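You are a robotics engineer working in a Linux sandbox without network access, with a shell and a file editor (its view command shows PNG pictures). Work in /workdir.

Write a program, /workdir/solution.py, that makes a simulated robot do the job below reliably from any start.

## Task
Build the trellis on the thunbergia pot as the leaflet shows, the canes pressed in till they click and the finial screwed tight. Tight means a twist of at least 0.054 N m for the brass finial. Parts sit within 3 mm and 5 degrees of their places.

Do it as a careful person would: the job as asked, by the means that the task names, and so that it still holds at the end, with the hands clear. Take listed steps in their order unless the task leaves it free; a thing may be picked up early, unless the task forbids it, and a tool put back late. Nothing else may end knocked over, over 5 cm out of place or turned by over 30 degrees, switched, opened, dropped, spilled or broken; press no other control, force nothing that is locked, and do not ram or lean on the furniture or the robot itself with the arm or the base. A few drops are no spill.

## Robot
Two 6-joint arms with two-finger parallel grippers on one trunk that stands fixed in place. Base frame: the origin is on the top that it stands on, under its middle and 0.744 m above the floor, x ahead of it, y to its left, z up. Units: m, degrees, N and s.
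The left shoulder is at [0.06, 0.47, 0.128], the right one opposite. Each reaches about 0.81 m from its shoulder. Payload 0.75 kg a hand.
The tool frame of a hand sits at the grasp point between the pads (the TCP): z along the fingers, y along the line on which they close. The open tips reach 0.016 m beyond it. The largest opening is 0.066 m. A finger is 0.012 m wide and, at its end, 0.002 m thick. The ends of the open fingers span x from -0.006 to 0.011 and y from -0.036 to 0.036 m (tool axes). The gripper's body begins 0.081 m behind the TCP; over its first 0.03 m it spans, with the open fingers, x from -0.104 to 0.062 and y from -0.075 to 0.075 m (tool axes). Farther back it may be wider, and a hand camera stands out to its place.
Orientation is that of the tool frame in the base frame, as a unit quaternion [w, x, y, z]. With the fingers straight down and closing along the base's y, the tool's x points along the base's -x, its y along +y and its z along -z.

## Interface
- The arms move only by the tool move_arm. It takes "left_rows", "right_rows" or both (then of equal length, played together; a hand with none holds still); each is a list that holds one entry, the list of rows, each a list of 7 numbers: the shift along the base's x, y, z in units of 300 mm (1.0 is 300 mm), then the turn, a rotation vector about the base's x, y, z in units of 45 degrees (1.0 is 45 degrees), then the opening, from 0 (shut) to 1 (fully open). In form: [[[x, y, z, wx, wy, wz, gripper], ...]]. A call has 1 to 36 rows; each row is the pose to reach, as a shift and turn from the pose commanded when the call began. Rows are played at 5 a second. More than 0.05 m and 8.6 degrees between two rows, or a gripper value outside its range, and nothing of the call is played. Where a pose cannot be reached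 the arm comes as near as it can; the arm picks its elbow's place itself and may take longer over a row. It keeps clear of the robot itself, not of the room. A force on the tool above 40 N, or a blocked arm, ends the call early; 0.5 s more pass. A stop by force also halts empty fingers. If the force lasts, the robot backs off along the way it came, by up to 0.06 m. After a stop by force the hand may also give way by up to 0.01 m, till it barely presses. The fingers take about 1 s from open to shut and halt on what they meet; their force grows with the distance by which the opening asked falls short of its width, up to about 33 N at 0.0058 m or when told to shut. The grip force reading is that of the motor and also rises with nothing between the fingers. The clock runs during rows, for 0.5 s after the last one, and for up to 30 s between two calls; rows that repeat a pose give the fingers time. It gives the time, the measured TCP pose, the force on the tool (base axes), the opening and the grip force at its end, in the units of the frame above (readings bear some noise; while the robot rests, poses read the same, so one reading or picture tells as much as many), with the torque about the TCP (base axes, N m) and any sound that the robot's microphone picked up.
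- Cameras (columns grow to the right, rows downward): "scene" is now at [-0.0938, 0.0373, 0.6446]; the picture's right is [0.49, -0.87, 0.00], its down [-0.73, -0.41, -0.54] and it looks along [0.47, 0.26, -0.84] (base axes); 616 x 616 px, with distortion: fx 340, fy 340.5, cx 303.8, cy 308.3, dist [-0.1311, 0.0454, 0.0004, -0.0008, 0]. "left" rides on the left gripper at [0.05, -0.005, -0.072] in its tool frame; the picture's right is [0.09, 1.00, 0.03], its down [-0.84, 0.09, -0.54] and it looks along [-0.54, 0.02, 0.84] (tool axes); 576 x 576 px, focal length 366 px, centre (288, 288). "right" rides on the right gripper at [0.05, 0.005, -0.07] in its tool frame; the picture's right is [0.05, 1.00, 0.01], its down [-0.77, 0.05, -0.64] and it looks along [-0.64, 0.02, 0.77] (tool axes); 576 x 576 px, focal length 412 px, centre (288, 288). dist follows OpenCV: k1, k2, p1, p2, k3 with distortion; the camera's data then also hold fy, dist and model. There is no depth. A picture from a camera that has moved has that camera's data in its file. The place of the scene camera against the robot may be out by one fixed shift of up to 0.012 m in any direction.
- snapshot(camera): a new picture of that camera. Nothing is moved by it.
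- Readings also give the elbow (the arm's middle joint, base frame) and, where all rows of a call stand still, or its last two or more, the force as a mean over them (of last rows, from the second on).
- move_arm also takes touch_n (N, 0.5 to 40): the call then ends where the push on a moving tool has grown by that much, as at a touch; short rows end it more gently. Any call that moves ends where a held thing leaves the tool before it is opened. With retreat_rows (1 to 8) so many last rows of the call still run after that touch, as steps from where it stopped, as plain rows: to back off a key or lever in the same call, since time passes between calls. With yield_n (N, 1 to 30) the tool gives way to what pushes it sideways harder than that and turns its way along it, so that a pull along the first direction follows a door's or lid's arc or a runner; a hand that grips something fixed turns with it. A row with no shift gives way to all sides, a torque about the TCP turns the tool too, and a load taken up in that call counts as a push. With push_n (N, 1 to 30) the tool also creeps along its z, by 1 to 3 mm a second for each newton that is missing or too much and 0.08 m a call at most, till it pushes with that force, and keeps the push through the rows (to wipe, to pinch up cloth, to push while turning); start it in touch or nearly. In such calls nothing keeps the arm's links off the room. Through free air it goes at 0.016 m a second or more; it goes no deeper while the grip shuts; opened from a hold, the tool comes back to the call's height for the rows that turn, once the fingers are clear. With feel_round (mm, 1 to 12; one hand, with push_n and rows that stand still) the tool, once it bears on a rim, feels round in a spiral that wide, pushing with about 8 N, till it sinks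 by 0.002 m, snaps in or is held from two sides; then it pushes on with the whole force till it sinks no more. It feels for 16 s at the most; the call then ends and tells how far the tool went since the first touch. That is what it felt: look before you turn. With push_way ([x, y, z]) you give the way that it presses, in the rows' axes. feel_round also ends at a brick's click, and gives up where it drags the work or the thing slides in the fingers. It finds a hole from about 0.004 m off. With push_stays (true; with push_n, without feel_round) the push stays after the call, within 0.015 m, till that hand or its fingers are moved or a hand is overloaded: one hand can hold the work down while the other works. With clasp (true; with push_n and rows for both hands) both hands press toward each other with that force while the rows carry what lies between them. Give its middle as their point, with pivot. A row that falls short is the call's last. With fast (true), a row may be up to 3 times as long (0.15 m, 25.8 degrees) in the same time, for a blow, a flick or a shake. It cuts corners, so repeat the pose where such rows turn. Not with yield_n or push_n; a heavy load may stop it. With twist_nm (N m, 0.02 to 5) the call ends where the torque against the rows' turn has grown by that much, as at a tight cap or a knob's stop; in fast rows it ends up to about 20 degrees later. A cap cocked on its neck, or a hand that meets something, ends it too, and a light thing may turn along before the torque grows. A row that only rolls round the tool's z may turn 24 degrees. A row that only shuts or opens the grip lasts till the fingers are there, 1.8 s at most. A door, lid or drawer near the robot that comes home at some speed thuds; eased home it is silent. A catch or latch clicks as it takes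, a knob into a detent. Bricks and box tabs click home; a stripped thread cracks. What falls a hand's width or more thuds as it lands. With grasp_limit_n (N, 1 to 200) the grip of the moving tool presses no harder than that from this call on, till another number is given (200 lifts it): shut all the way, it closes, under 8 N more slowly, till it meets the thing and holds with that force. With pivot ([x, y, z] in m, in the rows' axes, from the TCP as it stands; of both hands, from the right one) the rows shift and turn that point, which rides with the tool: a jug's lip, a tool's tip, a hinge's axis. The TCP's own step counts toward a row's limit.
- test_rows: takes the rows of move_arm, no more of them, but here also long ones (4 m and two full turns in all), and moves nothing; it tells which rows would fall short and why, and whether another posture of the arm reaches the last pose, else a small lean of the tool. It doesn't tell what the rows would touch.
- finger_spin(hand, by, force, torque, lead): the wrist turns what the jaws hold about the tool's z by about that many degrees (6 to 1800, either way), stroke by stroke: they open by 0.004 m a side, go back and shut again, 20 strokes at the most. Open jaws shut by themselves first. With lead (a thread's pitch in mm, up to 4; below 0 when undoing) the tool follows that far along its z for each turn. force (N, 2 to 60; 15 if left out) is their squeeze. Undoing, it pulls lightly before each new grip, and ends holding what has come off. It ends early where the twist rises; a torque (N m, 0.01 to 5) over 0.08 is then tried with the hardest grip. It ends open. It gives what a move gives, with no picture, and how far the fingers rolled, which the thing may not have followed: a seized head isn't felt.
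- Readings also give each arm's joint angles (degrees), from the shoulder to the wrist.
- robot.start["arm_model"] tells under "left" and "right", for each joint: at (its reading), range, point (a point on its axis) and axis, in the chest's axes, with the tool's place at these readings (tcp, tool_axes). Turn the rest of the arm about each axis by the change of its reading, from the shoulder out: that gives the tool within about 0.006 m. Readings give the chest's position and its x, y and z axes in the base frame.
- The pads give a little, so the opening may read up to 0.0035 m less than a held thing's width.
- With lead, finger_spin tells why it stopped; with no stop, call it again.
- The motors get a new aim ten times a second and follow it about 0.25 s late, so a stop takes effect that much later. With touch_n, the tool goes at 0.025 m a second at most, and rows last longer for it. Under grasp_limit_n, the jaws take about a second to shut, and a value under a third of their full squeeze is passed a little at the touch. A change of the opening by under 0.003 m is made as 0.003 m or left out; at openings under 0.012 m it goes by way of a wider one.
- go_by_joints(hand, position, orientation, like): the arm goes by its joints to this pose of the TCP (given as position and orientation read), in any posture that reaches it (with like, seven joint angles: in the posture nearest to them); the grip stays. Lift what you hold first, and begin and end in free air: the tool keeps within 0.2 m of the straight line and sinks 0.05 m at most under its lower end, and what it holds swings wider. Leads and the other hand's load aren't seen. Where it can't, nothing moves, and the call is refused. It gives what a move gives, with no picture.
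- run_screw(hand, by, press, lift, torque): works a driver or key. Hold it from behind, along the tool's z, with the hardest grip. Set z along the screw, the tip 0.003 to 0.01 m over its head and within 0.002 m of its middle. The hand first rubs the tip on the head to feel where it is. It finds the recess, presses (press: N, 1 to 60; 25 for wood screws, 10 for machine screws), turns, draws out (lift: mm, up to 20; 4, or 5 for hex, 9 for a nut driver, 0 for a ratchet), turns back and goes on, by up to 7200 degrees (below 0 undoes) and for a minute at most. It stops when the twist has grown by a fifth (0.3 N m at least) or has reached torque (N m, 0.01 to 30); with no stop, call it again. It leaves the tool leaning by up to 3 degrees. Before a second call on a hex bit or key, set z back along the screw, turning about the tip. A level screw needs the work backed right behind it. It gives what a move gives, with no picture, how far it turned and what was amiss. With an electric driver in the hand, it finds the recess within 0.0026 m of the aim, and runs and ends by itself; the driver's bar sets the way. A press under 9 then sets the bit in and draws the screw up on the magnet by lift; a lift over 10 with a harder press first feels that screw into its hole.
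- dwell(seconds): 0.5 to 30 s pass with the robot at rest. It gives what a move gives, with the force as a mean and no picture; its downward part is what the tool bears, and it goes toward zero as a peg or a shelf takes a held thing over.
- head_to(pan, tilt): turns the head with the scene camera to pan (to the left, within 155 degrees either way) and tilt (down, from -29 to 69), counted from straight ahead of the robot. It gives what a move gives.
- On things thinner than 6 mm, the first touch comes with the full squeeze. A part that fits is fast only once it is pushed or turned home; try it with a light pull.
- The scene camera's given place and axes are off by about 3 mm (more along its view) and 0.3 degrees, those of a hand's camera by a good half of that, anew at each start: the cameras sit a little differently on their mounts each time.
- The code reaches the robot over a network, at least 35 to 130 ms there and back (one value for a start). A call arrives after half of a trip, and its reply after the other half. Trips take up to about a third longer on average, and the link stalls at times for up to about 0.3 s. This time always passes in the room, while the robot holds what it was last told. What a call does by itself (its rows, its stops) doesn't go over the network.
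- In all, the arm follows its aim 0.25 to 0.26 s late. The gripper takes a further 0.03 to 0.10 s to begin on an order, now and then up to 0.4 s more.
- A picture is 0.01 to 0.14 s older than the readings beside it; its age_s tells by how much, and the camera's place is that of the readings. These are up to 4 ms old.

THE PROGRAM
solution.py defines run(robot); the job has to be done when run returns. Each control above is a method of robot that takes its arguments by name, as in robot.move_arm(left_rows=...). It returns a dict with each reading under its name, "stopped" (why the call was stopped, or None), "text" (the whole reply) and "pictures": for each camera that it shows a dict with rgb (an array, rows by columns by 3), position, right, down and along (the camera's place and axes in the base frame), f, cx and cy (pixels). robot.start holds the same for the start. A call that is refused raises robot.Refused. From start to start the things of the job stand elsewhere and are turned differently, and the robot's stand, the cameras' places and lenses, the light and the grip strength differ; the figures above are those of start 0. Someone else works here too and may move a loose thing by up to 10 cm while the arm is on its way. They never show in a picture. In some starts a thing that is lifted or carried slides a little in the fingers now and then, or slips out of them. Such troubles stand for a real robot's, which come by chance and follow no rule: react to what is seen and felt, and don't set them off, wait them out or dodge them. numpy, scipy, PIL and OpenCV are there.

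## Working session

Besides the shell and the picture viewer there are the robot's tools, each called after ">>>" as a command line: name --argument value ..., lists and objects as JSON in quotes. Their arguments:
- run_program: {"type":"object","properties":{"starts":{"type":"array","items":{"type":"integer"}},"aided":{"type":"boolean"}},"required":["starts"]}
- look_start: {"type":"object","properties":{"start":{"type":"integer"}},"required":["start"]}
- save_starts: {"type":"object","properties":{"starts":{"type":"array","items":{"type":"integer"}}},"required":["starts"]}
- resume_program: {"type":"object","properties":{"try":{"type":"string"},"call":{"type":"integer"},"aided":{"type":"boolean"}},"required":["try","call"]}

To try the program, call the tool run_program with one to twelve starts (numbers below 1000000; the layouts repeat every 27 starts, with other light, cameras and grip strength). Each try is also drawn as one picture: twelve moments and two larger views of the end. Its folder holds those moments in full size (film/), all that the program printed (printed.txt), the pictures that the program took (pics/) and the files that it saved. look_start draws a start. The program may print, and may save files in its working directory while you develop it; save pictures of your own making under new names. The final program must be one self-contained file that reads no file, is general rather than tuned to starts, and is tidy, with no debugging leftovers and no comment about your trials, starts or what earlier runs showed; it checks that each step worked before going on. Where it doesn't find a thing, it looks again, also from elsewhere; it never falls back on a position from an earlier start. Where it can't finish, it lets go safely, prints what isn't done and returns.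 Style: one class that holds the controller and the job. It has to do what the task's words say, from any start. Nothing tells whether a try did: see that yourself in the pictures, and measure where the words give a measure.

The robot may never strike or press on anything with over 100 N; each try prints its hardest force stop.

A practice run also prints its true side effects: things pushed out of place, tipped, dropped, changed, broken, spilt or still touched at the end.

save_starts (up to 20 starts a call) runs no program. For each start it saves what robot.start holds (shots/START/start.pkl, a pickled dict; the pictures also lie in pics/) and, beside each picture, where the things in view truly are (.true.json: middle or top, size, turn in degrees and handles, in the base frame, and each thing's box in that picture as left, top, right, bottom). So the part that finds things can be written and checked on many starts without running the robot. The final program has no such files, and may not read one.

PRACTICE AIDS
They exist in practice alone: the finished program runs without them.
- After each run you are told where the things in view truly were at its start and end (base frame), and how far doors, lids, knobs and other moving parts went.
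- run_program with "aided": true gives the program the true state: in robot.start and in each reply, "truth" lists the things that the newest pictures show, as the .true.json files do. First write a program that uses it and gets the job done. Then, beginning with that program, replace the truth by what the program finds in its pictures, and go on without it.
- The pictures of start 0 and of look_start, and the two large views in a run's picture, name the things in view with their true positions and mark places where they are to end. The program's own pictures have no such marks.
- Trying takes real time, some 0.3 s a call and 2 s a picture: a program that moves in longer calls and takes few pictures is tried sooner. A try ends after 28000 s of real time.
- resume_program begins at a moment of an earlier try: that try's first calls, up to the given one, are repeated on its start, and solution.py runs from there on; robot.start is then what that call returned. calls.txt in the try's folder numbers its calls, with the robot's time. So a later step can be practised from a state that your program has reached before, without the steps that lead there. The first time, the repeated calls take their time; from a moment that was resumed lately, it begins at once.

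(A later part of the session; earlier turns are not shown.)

View /workdir/dev/m0.png

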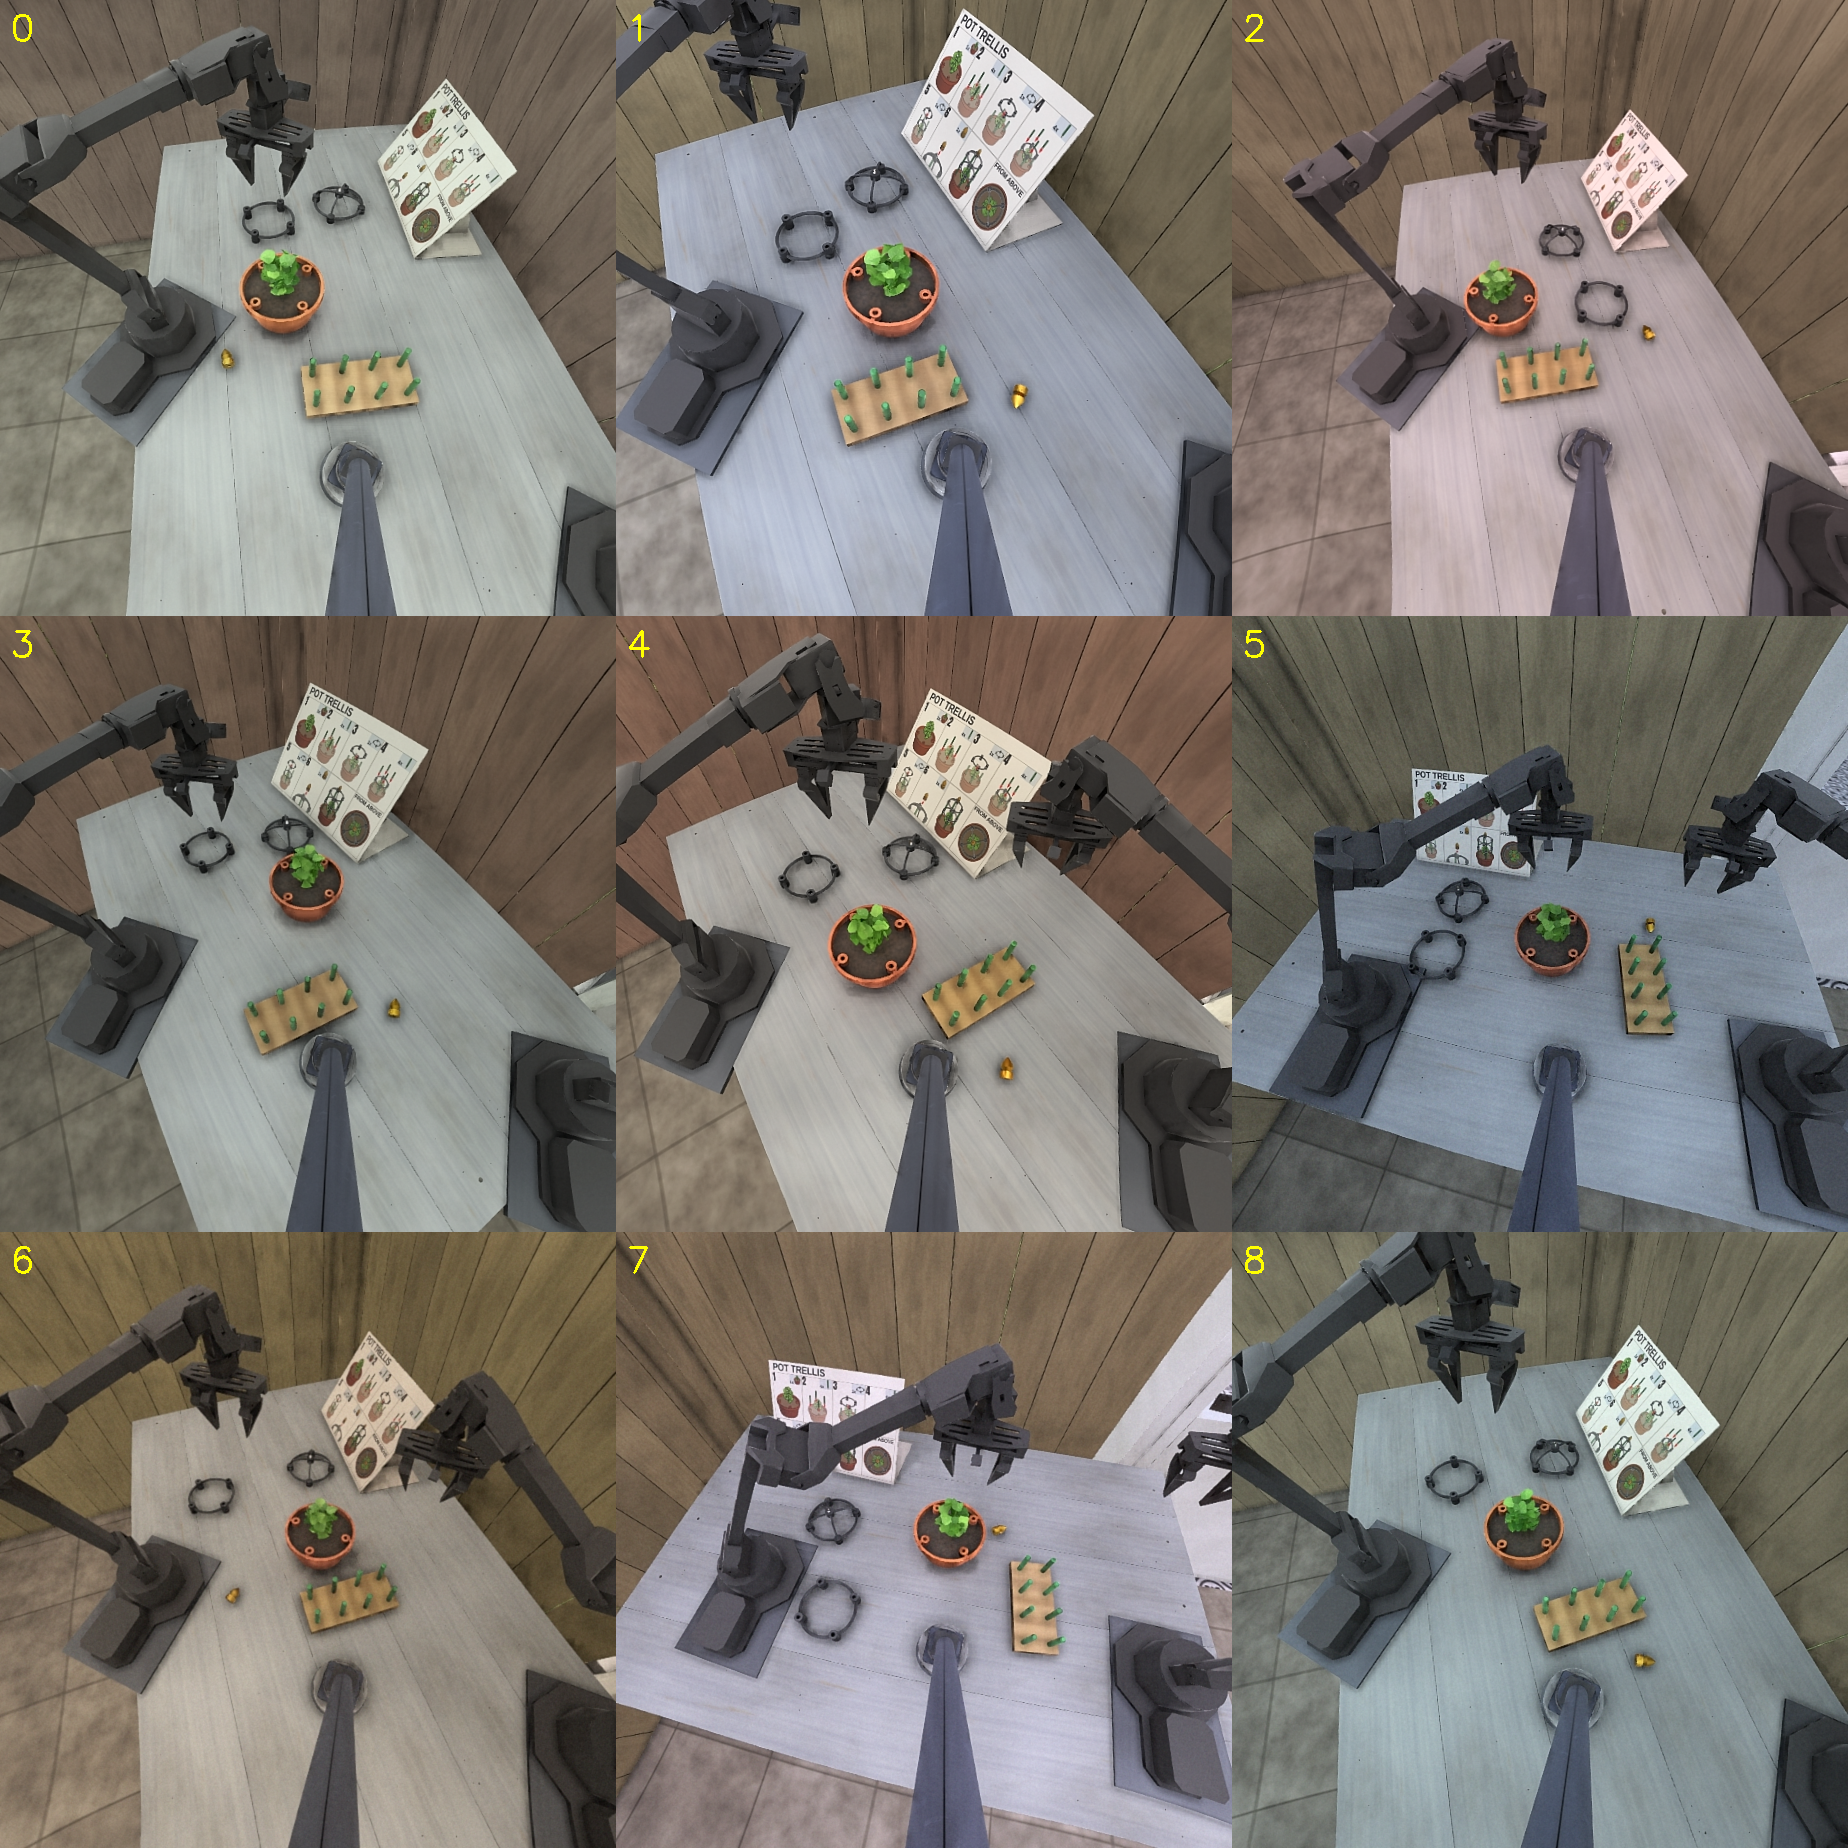

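View /workdir/dev/m1.png

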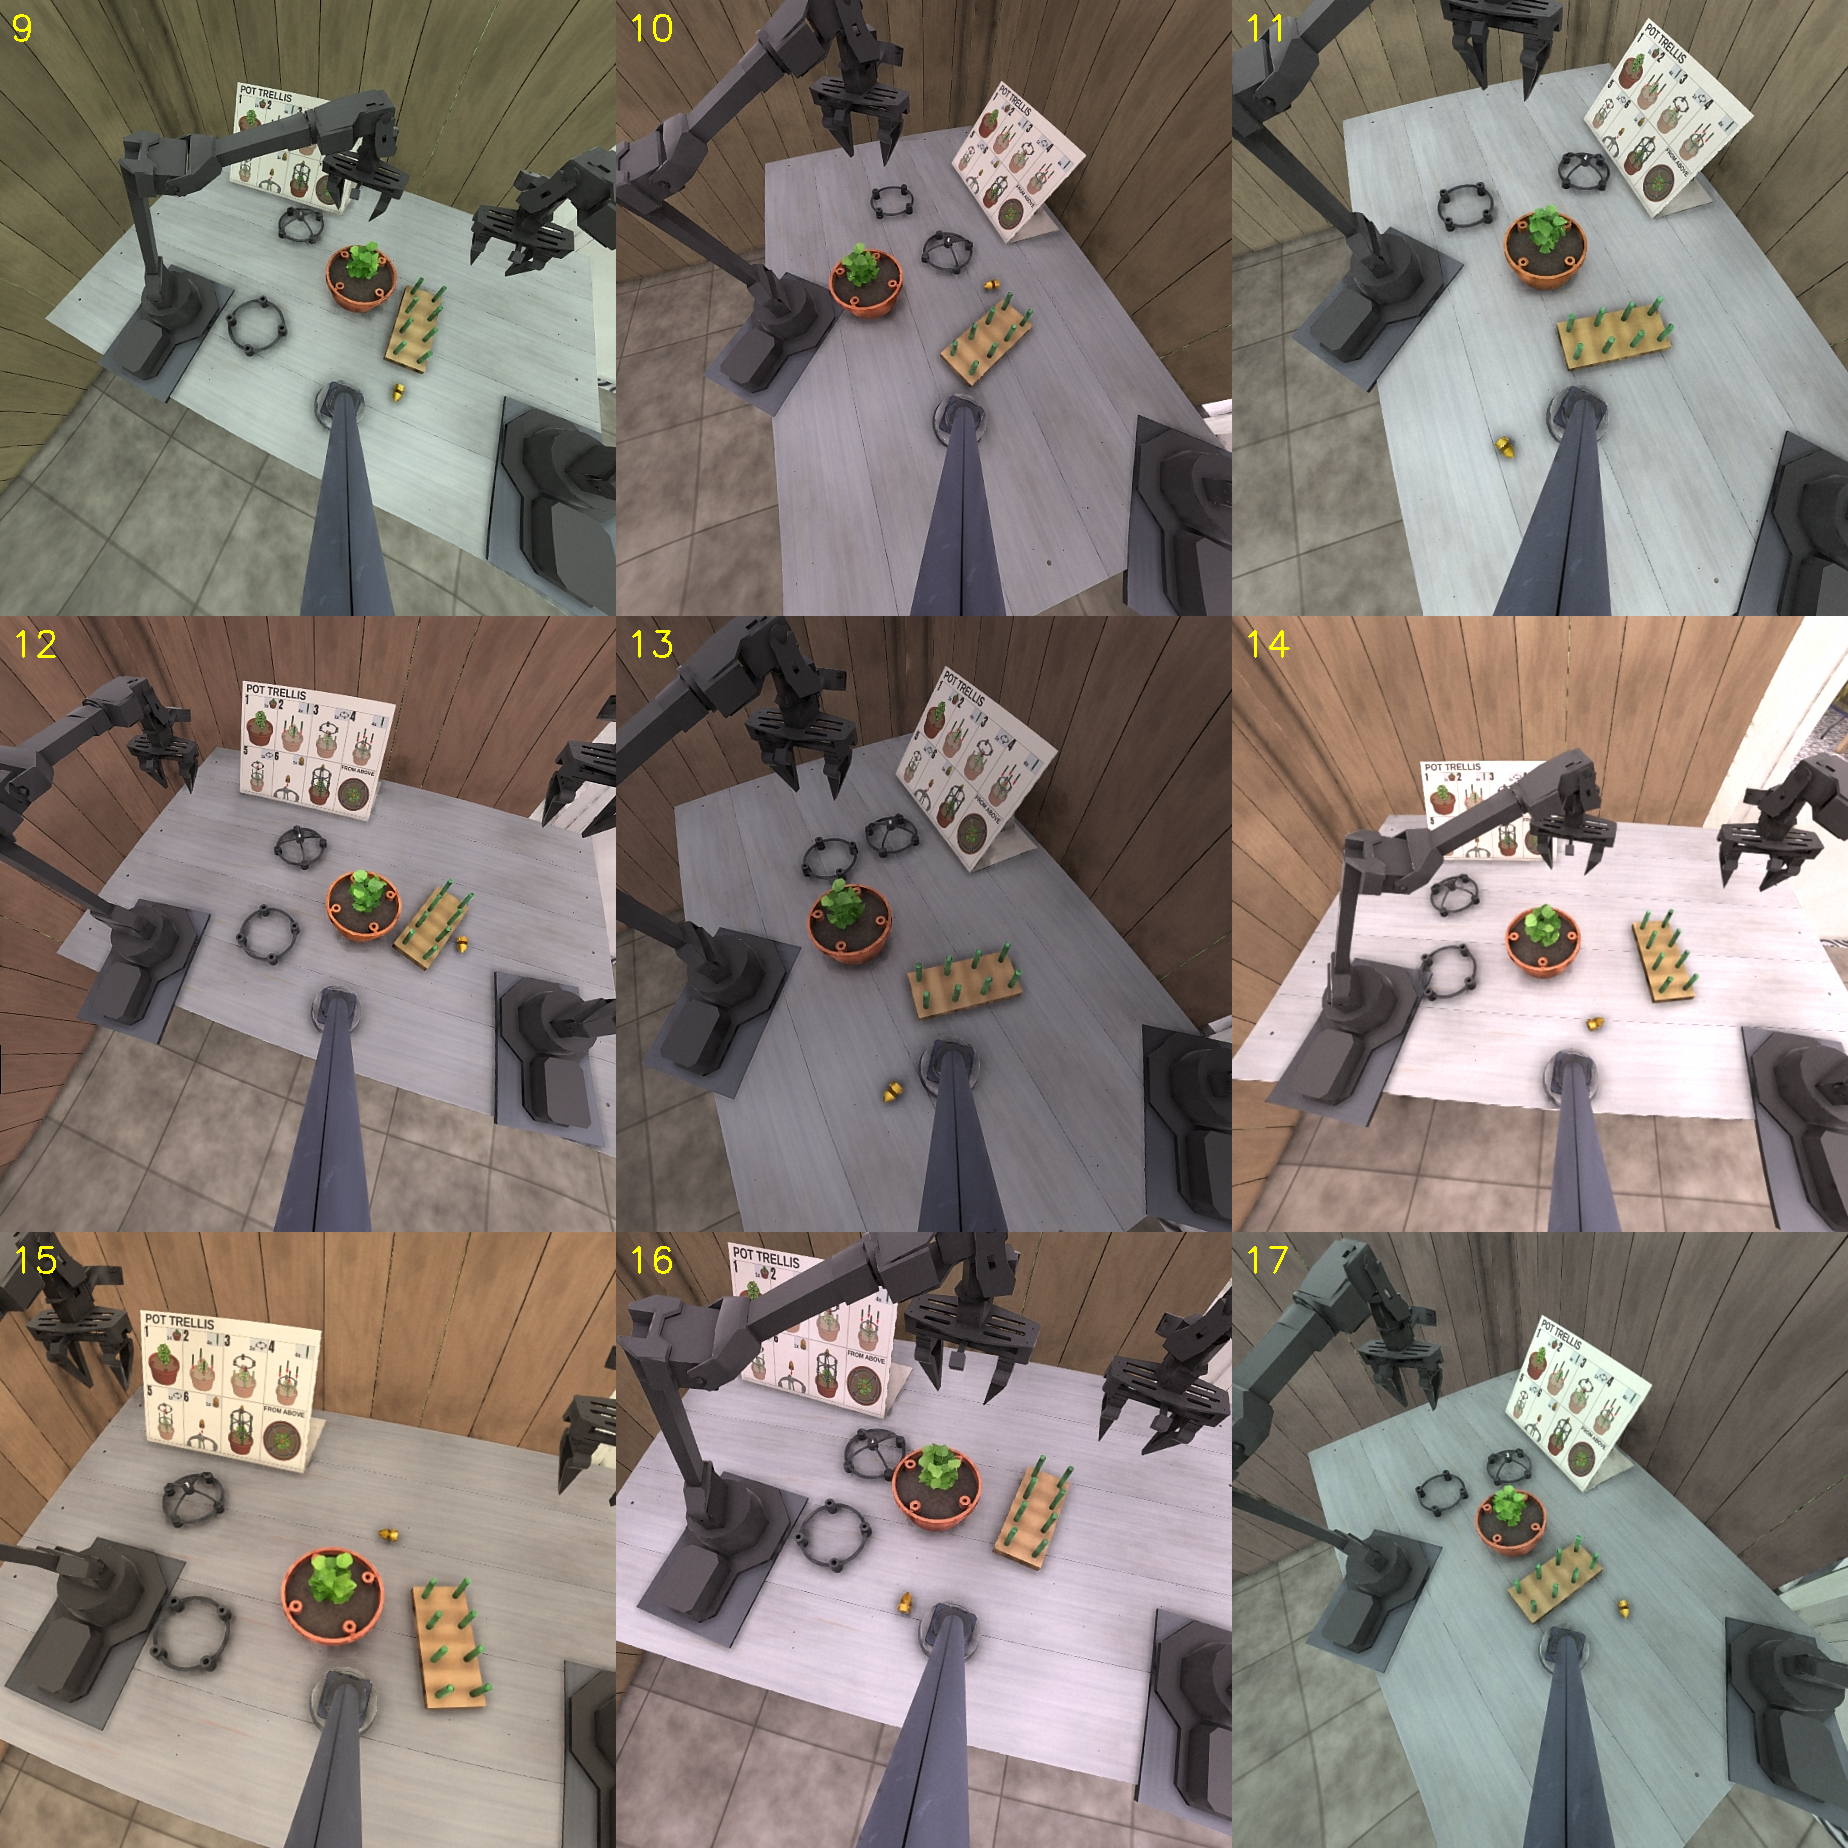

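```bash
cd /workdir; cat > dev/base0.py <<'E'
import numpy as np, pickle, time
from scipy.spatial.transform import Rotation as Rot

def quat_R(q):
    return Rot.from_quat([q[1],q[2],q[3],q[0]]).as_matrix()
def rz(d): return Rot.from_euler('z',d,degrees=True).as_matrix()
def ry(d): return Rot.from_euler('y',d,degrees=True).as_matrix()
def rx(d): return Rot.from_euler('x',d,degrees=True).as_matrix()
DOWN=np.diag([-1.,1,-1])
class B:
    def __init__(s,robot):
        s.r=robot; s.last=robot.start; s.log=[]
        s.cmd={h:[np.array(s.last[h+'_position']),quat_R(s.last[h+'_orientation']),1.0] for h in('left','right')}
    def note(s,tag,rep):
        s.last=rep
        s.log.append((tag,rep,{h:[np.copy(x) for x in s.cmd[h]] for h in s.cmd}))
        return rep
    def rows(s,h,p,R,g,step=0.03,ang=7,hold=0,nmin=1):
        p0,R0,g0=s.cmd[h]
        d=p-p0; w=Rot.from_matrix(R@R0.T).as_rotvec(degrees=True)
        n=int(max(nmin,np.ceil(np.linalg.norm(d)/step),np.ceil(np.linalg.norm(w)/ang)))
        return [[*(d*k/n/0.3),*(w*k/n/45),g] for k in list(range(1,n+1))+[n]*hold]
    def go(s,h,p=None,R=None,g=None,step=0.03,ang=7,hold=0,tag='',nmin=1,**kw):
        p=s.cmd[h][0] if p is None else np.array(p,float); R=s.cmd[h][1] if R is None else R; g=s.cmd[h][2] if g is None else g
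        rows=s.rows(h,p,R,g,step,ang,hold,nmin)
        rep=s.r.move_arm(**{h+'_rows':[[[float(x) for x in r] for r in rows]]},**kw)
        s.cmd[h]=[p,R,g]
        s.note(tag,rep)
        pr=np.array(rep[h+'_position']); Rr=quat_R(rep[h+'_orientation'])
        print(tag,h,'t',rep['time'],'cmd',p.round(4),'err mm',((pr-p)*1000).round(1),'rot',Rot.from_matrix(Rr@R.T).as_rotvec(degrees=True).round(1),'F',rep[h+'_ft_force'],'op',rep[h+'_opening'],rep[h+'_gripper_force'],'stop',rep['stopped'],list(rep.get('pictures',{})))
        return rep
    def snap(s,c,tag=''):
        return s.note(tag,s.r.snapshot(camera=c))
    def save(s):
        pickle.dump(s.log,open('log.pkl','wb'))
E
cat dev/base0.py > solution.py; cat >> solution.py <<'E'
def run(robot):
    b=B(robot)
    print([m for m in dir(robot) if not m.startswith('_')])
    print(robot.start['truth'])
    t=time.time()
    rep=b.go('left',[0.42,0.22,0.30],ry(-25)@DOWN,tag='leaflet')
    print(time.time()-t); print(rep['text']); print(list(rep))
    rep=b.snap('left'); print(rep['text']); print(list(rep))
    b.go('left',[0.52,0.30,0.25],ry(-35)@DOWN,tag='leaflet'); b.snap('left')
    b.go('left',[0.52,0.14,0.25],ry(-35)@DOWN,tag='leaflet'); b.snap('left')
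    b.go('left',[0.54,0.30,0.14],ry(-35)@DOWN,tag='leaflet'); b.snap('left')
    b.go('left',[0.54,0.14,0.14],ry(-35)@DOWN,tag='leaflet'); b.snap('left')
    b.go('left',[0.43,0.19,0.14],DOWN,tag='crown'); b.snap('left')
    b.go('left',[0.39,0.19,0.10],DOWN,tag='crown'); b.snap('left')
    b.go('left',[0.14,0.22,0.14],rz(-60)@DOWN,tag='hoop'); b.snap('left')
    b.go('left',[0.14,0.22,0.08],rz(-60)@DOWN,tag='hoop'); b.snap('left')
    b.go('left',[0.14,0.20,0.25],rz(-60)@DOWN,tag='hoop');
    b.go('left',[0.22,0.02,0.25],rz(-60)@DOWN,tag='pot'); b.snap('left')
    b.go('right',[0.24,-0.29,0.15],rz(30)@DOWN,tag='fin'); b.snap('right')
    b.go('right',[0.215,-0.295,0.06],rz(30)@DOWN,tag='fin'); b.snap('right')
    rep=robot.test_rows(left_rows=[[[0,0,1,0,0,0,1],[0,0,2,0,0,0,1]]]); print(rep)
    b.save()
E
```

```text
(no output)
```

>>> run_program --starts '[12]' --aided true

```text
start 12: the program ran to its end; ended at 24 s after 26 calls; force stops 0; side effects: none; picture: runs/004_start12/film.png
truly, at the start (base frame, m): thunbergia pot middle [0.243, -0.014, 0.081], turned 163.0 degrees; trellis hoop middle [0.145, 0.196, 0.006], turned -20.0 degrees; trellis crown middle [0.428, 0.188, 0.022], turned -21.0 degrees; trellis cane middle [0.19, -0.13, 0.039], turned 83.0 degrees; trellis cane middle [0.242, -0.158, 0.039], turned -25.0 degrees; trellis cane middle [0.293, -0.185, 0.039], turned -1.0 degrees; trellis cane middle [0.345, -0.213, 0.039], turned 48.0 degrees; trellis cane middle [0.163, -0.181, 0.039], turned 27.0 degrees; trellis cane middle [0.214, -0.209, 0.039], turned 111.0 degrees; trellis cane middle [0.265, -0.237, 0.039], turned 123.0 degrees; trellis cane middle [0.317, -0.264, 0.039], turned 9.0 degrees; brass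 finial middle [0.217, -0.276, 0.002], turned -155.0 degrees; cane block middle [0.254, -0.197, 0.001], turned -118.0 degrees; leaflet middle [0.7, 0.22, 0.13], turned -96.0 degrees
truly, at the end (base frame, m): thunbergia pot middle [0.243, -0.014, 0.081], turned 163.0 degrees; trellis hoop middle [0.145, 0.196, 0.006], turned -20.0 degrees; trellis crown middle [0.428, 0.188, 0.022], turned -21.0 degrees; trellis cane middle [0.19, -0.13, 0.039], turned 83.0 degrees; trellis cane middle [0.242, -0.158, 0.039], turned -25.0 degrees; trellis cane middle [0.293, -0.185, 0.039], turned -1.0 degrees; trellis cane middle [0.345, -0.213, 0.039], turned 48.0 degrees; trellis cane middle [0.163, -0.181, 0.039], turned 27.0 degrees; trellis cane middle [0.214, -0.209, 0.039], turned 111.0 degrees; trellis cane middle [0.265, -0.237, 0.039], turned 123.0 degrees; trellis cane middle [0.317, -0.264, 0.039], turned 9.0 degrees; brass finial middle [0.217, -0.276, 0.002], turned -155.0 degrees; cane block middle [0.254, -0.197, 0.001], turned -118.0 degrees
-0.6  0.8 -0.5] F [2.5, 2.6, -0.2] op 0.0661 0.0 stop None []
fin right t 23.7 cmd [ 0.215 -0.295  0.06 ] err mm [-0.7 -1.8  6.5] rot [ 0.7 -0.4  0. ] F [0.5, -0.3, 2.5] op 0.0661 0.1 stop None []
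{'stopped': None, 'text': 'left hand would fall short: row 1, 2 (row 1: joint 5 at its end (1 is at the shoulder); short by 0.25 m and 0.0 degrees; no clear posture reaches the last pose from here)', 'left hand would fall short': 'row 1, 2 (row 1: joint 5 at its end (1 is at the shoulder); short by 0.25 m and 0.0 degrees; no clear posture reaches the last pose from here)', 'truth': [{'name': 'thunbergia pot', 'centre': [0.243, -0.014, 0.081], 'size': [0.173, 0.173, 0.182], 'yaw': 163.0, 'tilt': 0, 'foot_top_z': [-0.01, 0.172]}, {'name': 'trellis hoop', 'centre': [0.145, 0.196, 0.006], 'size': [0.142, 0.142, 0.031], 'yaw': -20.0, 'tilt': 0, 'foot_top_z': [-0.01, 0.021]}, {'name': 'trellis crown', 'centre': [0.428, 0.188, 0.022], 'size': [0.142, 0.142, 0.063], 'yaw': -21.0, 'tilt': 0, 'foot_top_z': [-0.01, 0.054]}, {'name': 'trellis cane', 'centre': [0.19, -0.13, 0.039], 'size': [0.012, 0.012, 0.085], 'yaw': 83.0, 'tilt': 0, 'foot_top_z': [-0.004, 0.081]}, {'name': 'trellis cane', 'centre': [0.242, -0.158, 0.039], 'size': [0.012, 0.012, 0.085], 'yaw': -25.0, 'tilt': 0, 'foot_top_z': [-0.004, 0.081]}, {'name': 'trellis cane', 'centre': [0.293, -0.185, 0.039], 'size': [0.012, 0.012, 0.085], 'yaw': -1.0, 'tilt': 0, 'foot_top_z': [-0.004, 0.081]}, {'name': 'trellis cane', 'centre': [0.345, -0.213, 0.039], 'size': [0.012, 0.012, 0.085], 'yaw': 48.0, 'tilt': 0, 'foot_top_z': [-0.004, 0.081]}, {'name': 'trellis cane', 'centre': [0.163, -0.181, 0.039], 'size': [0.012, 0.012, 0.085], 'yaw': 27.0, 'tilt': 0, 'foot_top_z': [-0.004, 0.081]}, {'name': 'trellis cane', 'centre': [0.214, -0.209, 0.039], 'size': [0.012, 0.012, 0.085], 'yaw': 111.0, 'tilt': 0, 'foot_top_z': [-0.004, 0.081]}, {'name': 'trellis cane', 'centre': [0.265, -0.237, 0.039], 'size': [0.012, 0.012, 0.085], 'yaw': 123.0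, 'tilt': 0, 'foot_top_z': [-0.004, 0.081]}, {'name': 'trellis cane', 'centre': [0.317, -0.264, 0.039], 'size': [0.012, 0.012, 0.085], 'yaw': 9.0, 'tilt': 0, 'foot_top_z': [-0.004, 0.081]}, {'name': 'brass finial', 'centre': [0.217, -0.276, 0.002], 'size': [0.023, 0.023, 0.039], 'yaw': -155.0, 'tilt': 90, 'foot_top_z': [-0.01, 0.014]}, {'name': 'cane block', 'centre': [0.254, -0.197, 0.001], 'size': [0.097, 0.214, 0.021], 'yaw': -118.0, 'tilt': 0, 'foot_top_z': [-0.01, 0.011]}], 'pictures': {}}
```

```bash
cd /workdir; ls runs/004_start12 runs/004_start12/pics; cut -c1-600 runs/004_start12/printed.txt | grep -v "^{'stopped" | head -90; cat runs/004_start12/calls.txt | head -8
```

```text
runs/004_start12:
calls.txt
film
film.png
log.pkl
pics
printed.txt
solution.py

runs/004_start12/pics:
000_left.json
000_left.png
000_right.json
000_right.png
000_scene.json
000_scene.png
002_left.json
002_left.png
004_left.json
004_left.png
007_left.json
007_left.png
009_left.json
009_left.png
011_left.json
011_left.png
014_left.json
014_left.png
016_left.json
016_left.png
018_left.json
018_left.png
020_left.json
020_left.png
024_left.json
024_left.png
026_right.json
026_right.png
029_right.json
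029_right.png
['Refused', 'start']
[{'name': 'thunbergia pot', 'centre': [0.243, -0.014, 0.081], 'size': [0.173, 0.173, 0.182], 'yaw': 163.0, 'tilt': 0, 'foot_top_z': [-0.01, 0.172]}, {'name': 'trellis hoop', 'centre': [0.145, 0.196, 0.006], 'size': [0.142, 0.142, 0.031], 'yaw': -20.0, 'tilt': 0, 'foot_top_z': [-0.01, 0.021]}, {'name': 'trellis crown', 'centre': [0.428, 0.188, 0.022], 'size': [0.142, 0.142, 0.063], 'yaw': -21.0, 'tilt': 0, 'foot_top_z': [-0.01, 0.054]}, {'name': 'trellis cane', 'centre': [0.19, -0.13, 0.039], 'size': [0.012, 0.012, 0.085], 'yaw': 83.0, 'tilt': 0, 'foot_top_z': [-0.004, 0.081]}, {'name': 'trelli
leaflet left t 2.5 cmd [0.42 0.22 0.3 ] err mm [-1.3  0.6 -1.3] rot [ 0.4  0.  -0.1] F [-3.1, 3.1, -3.5] op 0.0661 0.1 stop None []
1.575141429901123
time: 2.5
left_position: [0.4187, 0.2206, 0.2987]
left_orientation: [0.216, 0.002, 0.976, 0.003]
left_ft_force: [-3.1, 3.1, -3.5]
left_torque: [-0.11, -0.08, -0.03]
left_opening: 0.0661
left_gripper_force: 0.1
left_joint angles: [42.4, 3.4, 0.0, 75.9, -16.8, 82.4, 41.7]
left_elbow: [0.1169, 0.418, 0.4241]
right_position: [0.2963, -0.2958, 0.348]
right_orientation: [-0.003, 0.0, 1.0, -0.003]
right_ft_force: [0.7, 1.8, 2.1]
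right_torque: [-0.08, 0.06, -0.01]
right_opening: 0.0661
right_gripper_force: 0.1
right_joint angles: [36.4, -7.9, 0.0, 75.5, 0.0, 112.9, 36.3]
right_elbow: [0.0741, -0.4599, 0.4329]
left joints allow a turn about the tool's z of: [210.0, -130.0]
chest position: [0.0, -0.0001, 0.1281]
chest axes: [[1.0, 0.0, 0.0], [0.0, 1.0, 0.0], [0.0, 0.0, 1.0]]
head pan, tilt: [12.1, 64.1]
['stopped', 'text', 'time', 'left_position', 'left_orientation', 'left_ft_force', 'left_torque', 'left_opening', 'left_gripper_force', 'left_joint angles', 'left_elbow', 'right_position', 'right_orientation', 'right_ft_force', 'right_torque', 'right_opening', 'right_gripper_force', 'right_joint angles', 'right_elbow', "left joints allow a turn about the tool's z of", 'chest position', 'chest axes', 'head pan, tilt', 'truth', 'pictures']
taken
['stopped', 'text', 'taken', 'truth', 'pictures']
leaflet left t 4.1 cmd [0.52 0.3  0.25] err mm [-1.  -1.4  4.7] rot [ 0.  -0.2  0. ] F [1.0, -0.2, 2.1] op 0.0661 0.0 stop None []
leaflet left t 6.0 cmd [0.52 0.14 0.25] err mm [-0.6  3.1 -3.1] rot [ 0.5 -0.  -0.3] F [-2.8, 4.5, -2.3] op 0.0661 0.0 stop None []
leaflet left t 8.1 cmd [0.54 0.3  0.14] err mm [ -0.4  -1.  -15.1] rot [ 1.1  1.5 -0. ] F [4.8, -1.7, -1.6] op 0.0661 0.0 stop None []
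leaflet left t 9.9 cmd [0.54 0.14 0.14] err mm [-1.9  3.5 -2.7] rot [ 0.5 -0.  -0.3] F [-3.6, 3.4, -0.7] op 0.0661 0.0 stop None []
crown left t 11.6 cmd [0.43 0.19 0.14] err mm [  1.2  -2.1 -13.4] rot [ 1.4  0.5 -0.2] F [4.7, -3.5, -0.9] op 0.0661 0.1 stop None []
crown left t 12.6 cmd [0.39 0.19 0.1 ] err mm [ -0.2   2.1 -11.2] rot [ 1.6  1.  -0.1] F [3.8, -2.5, 0.1] op 0.0661 0.1 stop None []
hoop left t 15.1 cmd [0.14 0.22 0.14] err mm [ 2.  -1.4 -1.2] rot [ 0.5 -0.   0.7] F [1.1, -3.6, 0.3] op 0.0661 0.1 stop None []
hoop left t 16.4 cmd [0.14 0.22 0.08] err mm [0.  0.5 7.5] rot [-0.3 -0.3  0.2] F [0.4, -0.5, 1.1] op 0.0661 0.0 stop None []
hoop left t 18.2 cmd [0.14 0.2  0.25] err mm [ 0.7  2.  -2.7] rot [0.7 0.  0.1] F [-0.6, 1.7, -1.2] op 0.0661 0.1 stop None []
pot left t 20.2 cmd [0.22 0.02 0.25] err mm [-1.5  1.2 -0.4] rot [ 0.2 -0.1  0.2] F [-2.0, 5.4, -3.8] op 0.0661 0.0 stop None []
fin right t 22.2 cmd [ 0.24 -0.29  0.15] err mm [-0.3 -1.5 -0.8] rot [-0.6  0.8 -0.5] F [2.5, 2.6, -0.2] op 0.0661 0.0 stop None []
fin right t 23.7 cmd [ 0.215 -0.295  0.06 ] err mm [-0.7 -1.8  6.5] rot [ 0.7 -0.4  0. ] F [0.5, -0.3, 2.5] op 0.0661 0.1 stop None []
1 2.5 s move_arm
2 2.5 s snapshot
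3 4.1 s move_arm
4 4.2 s snapshot
5 6.0 s move_arm
6 6.1 s snapshot
7 8.1 s move_arm
8 8.1 s snapshot
```

```bash
cd /workdir; cat > dev/mont.py <<'E'
import sys,cv2,numpy as np
# usage: mont.py out cols scale files...
out,cols,scale=sys.argv[1],int(sys.argv[2]),float(sys.argv[3]); fs=sys.argv[4:]
ims=[]
for f in fs:
    im=cv2.imread(f); S=int(576*scale); im=cv2.resize(im,(S,int(S*im.shape[0]/im.shape[1])),interpolation=cv2.INTER_AREA if scale<1 else cv2.INTER_CUBIC)
    cv2.putText(im,f.split('/')[-1][:-4],(4,14),0,0.5,(0,255,255),1); ims.append(im)
while len(ims)%cols: ims.append(np.zeros_like(ims[0]))
cv2.imwrite(out,np.vstack([np.hstack(ims[i:i+cols]) for i in range(0,len(ims),cols)]))
E
P=runs/004_start12/pics; python3 dev/mont.py dev/a.png 2 1.2 $P/004_left.png $P/007_left.png $P/009_left.png $P/011_left.png;  python3 dev/mont.py dev/b.png 3 1 $P/014_left.png $P/016_left.png $P/020_left.png $P/024_left.png $P/026_right.png $P/029_right.png
```

```text
(no output)
```

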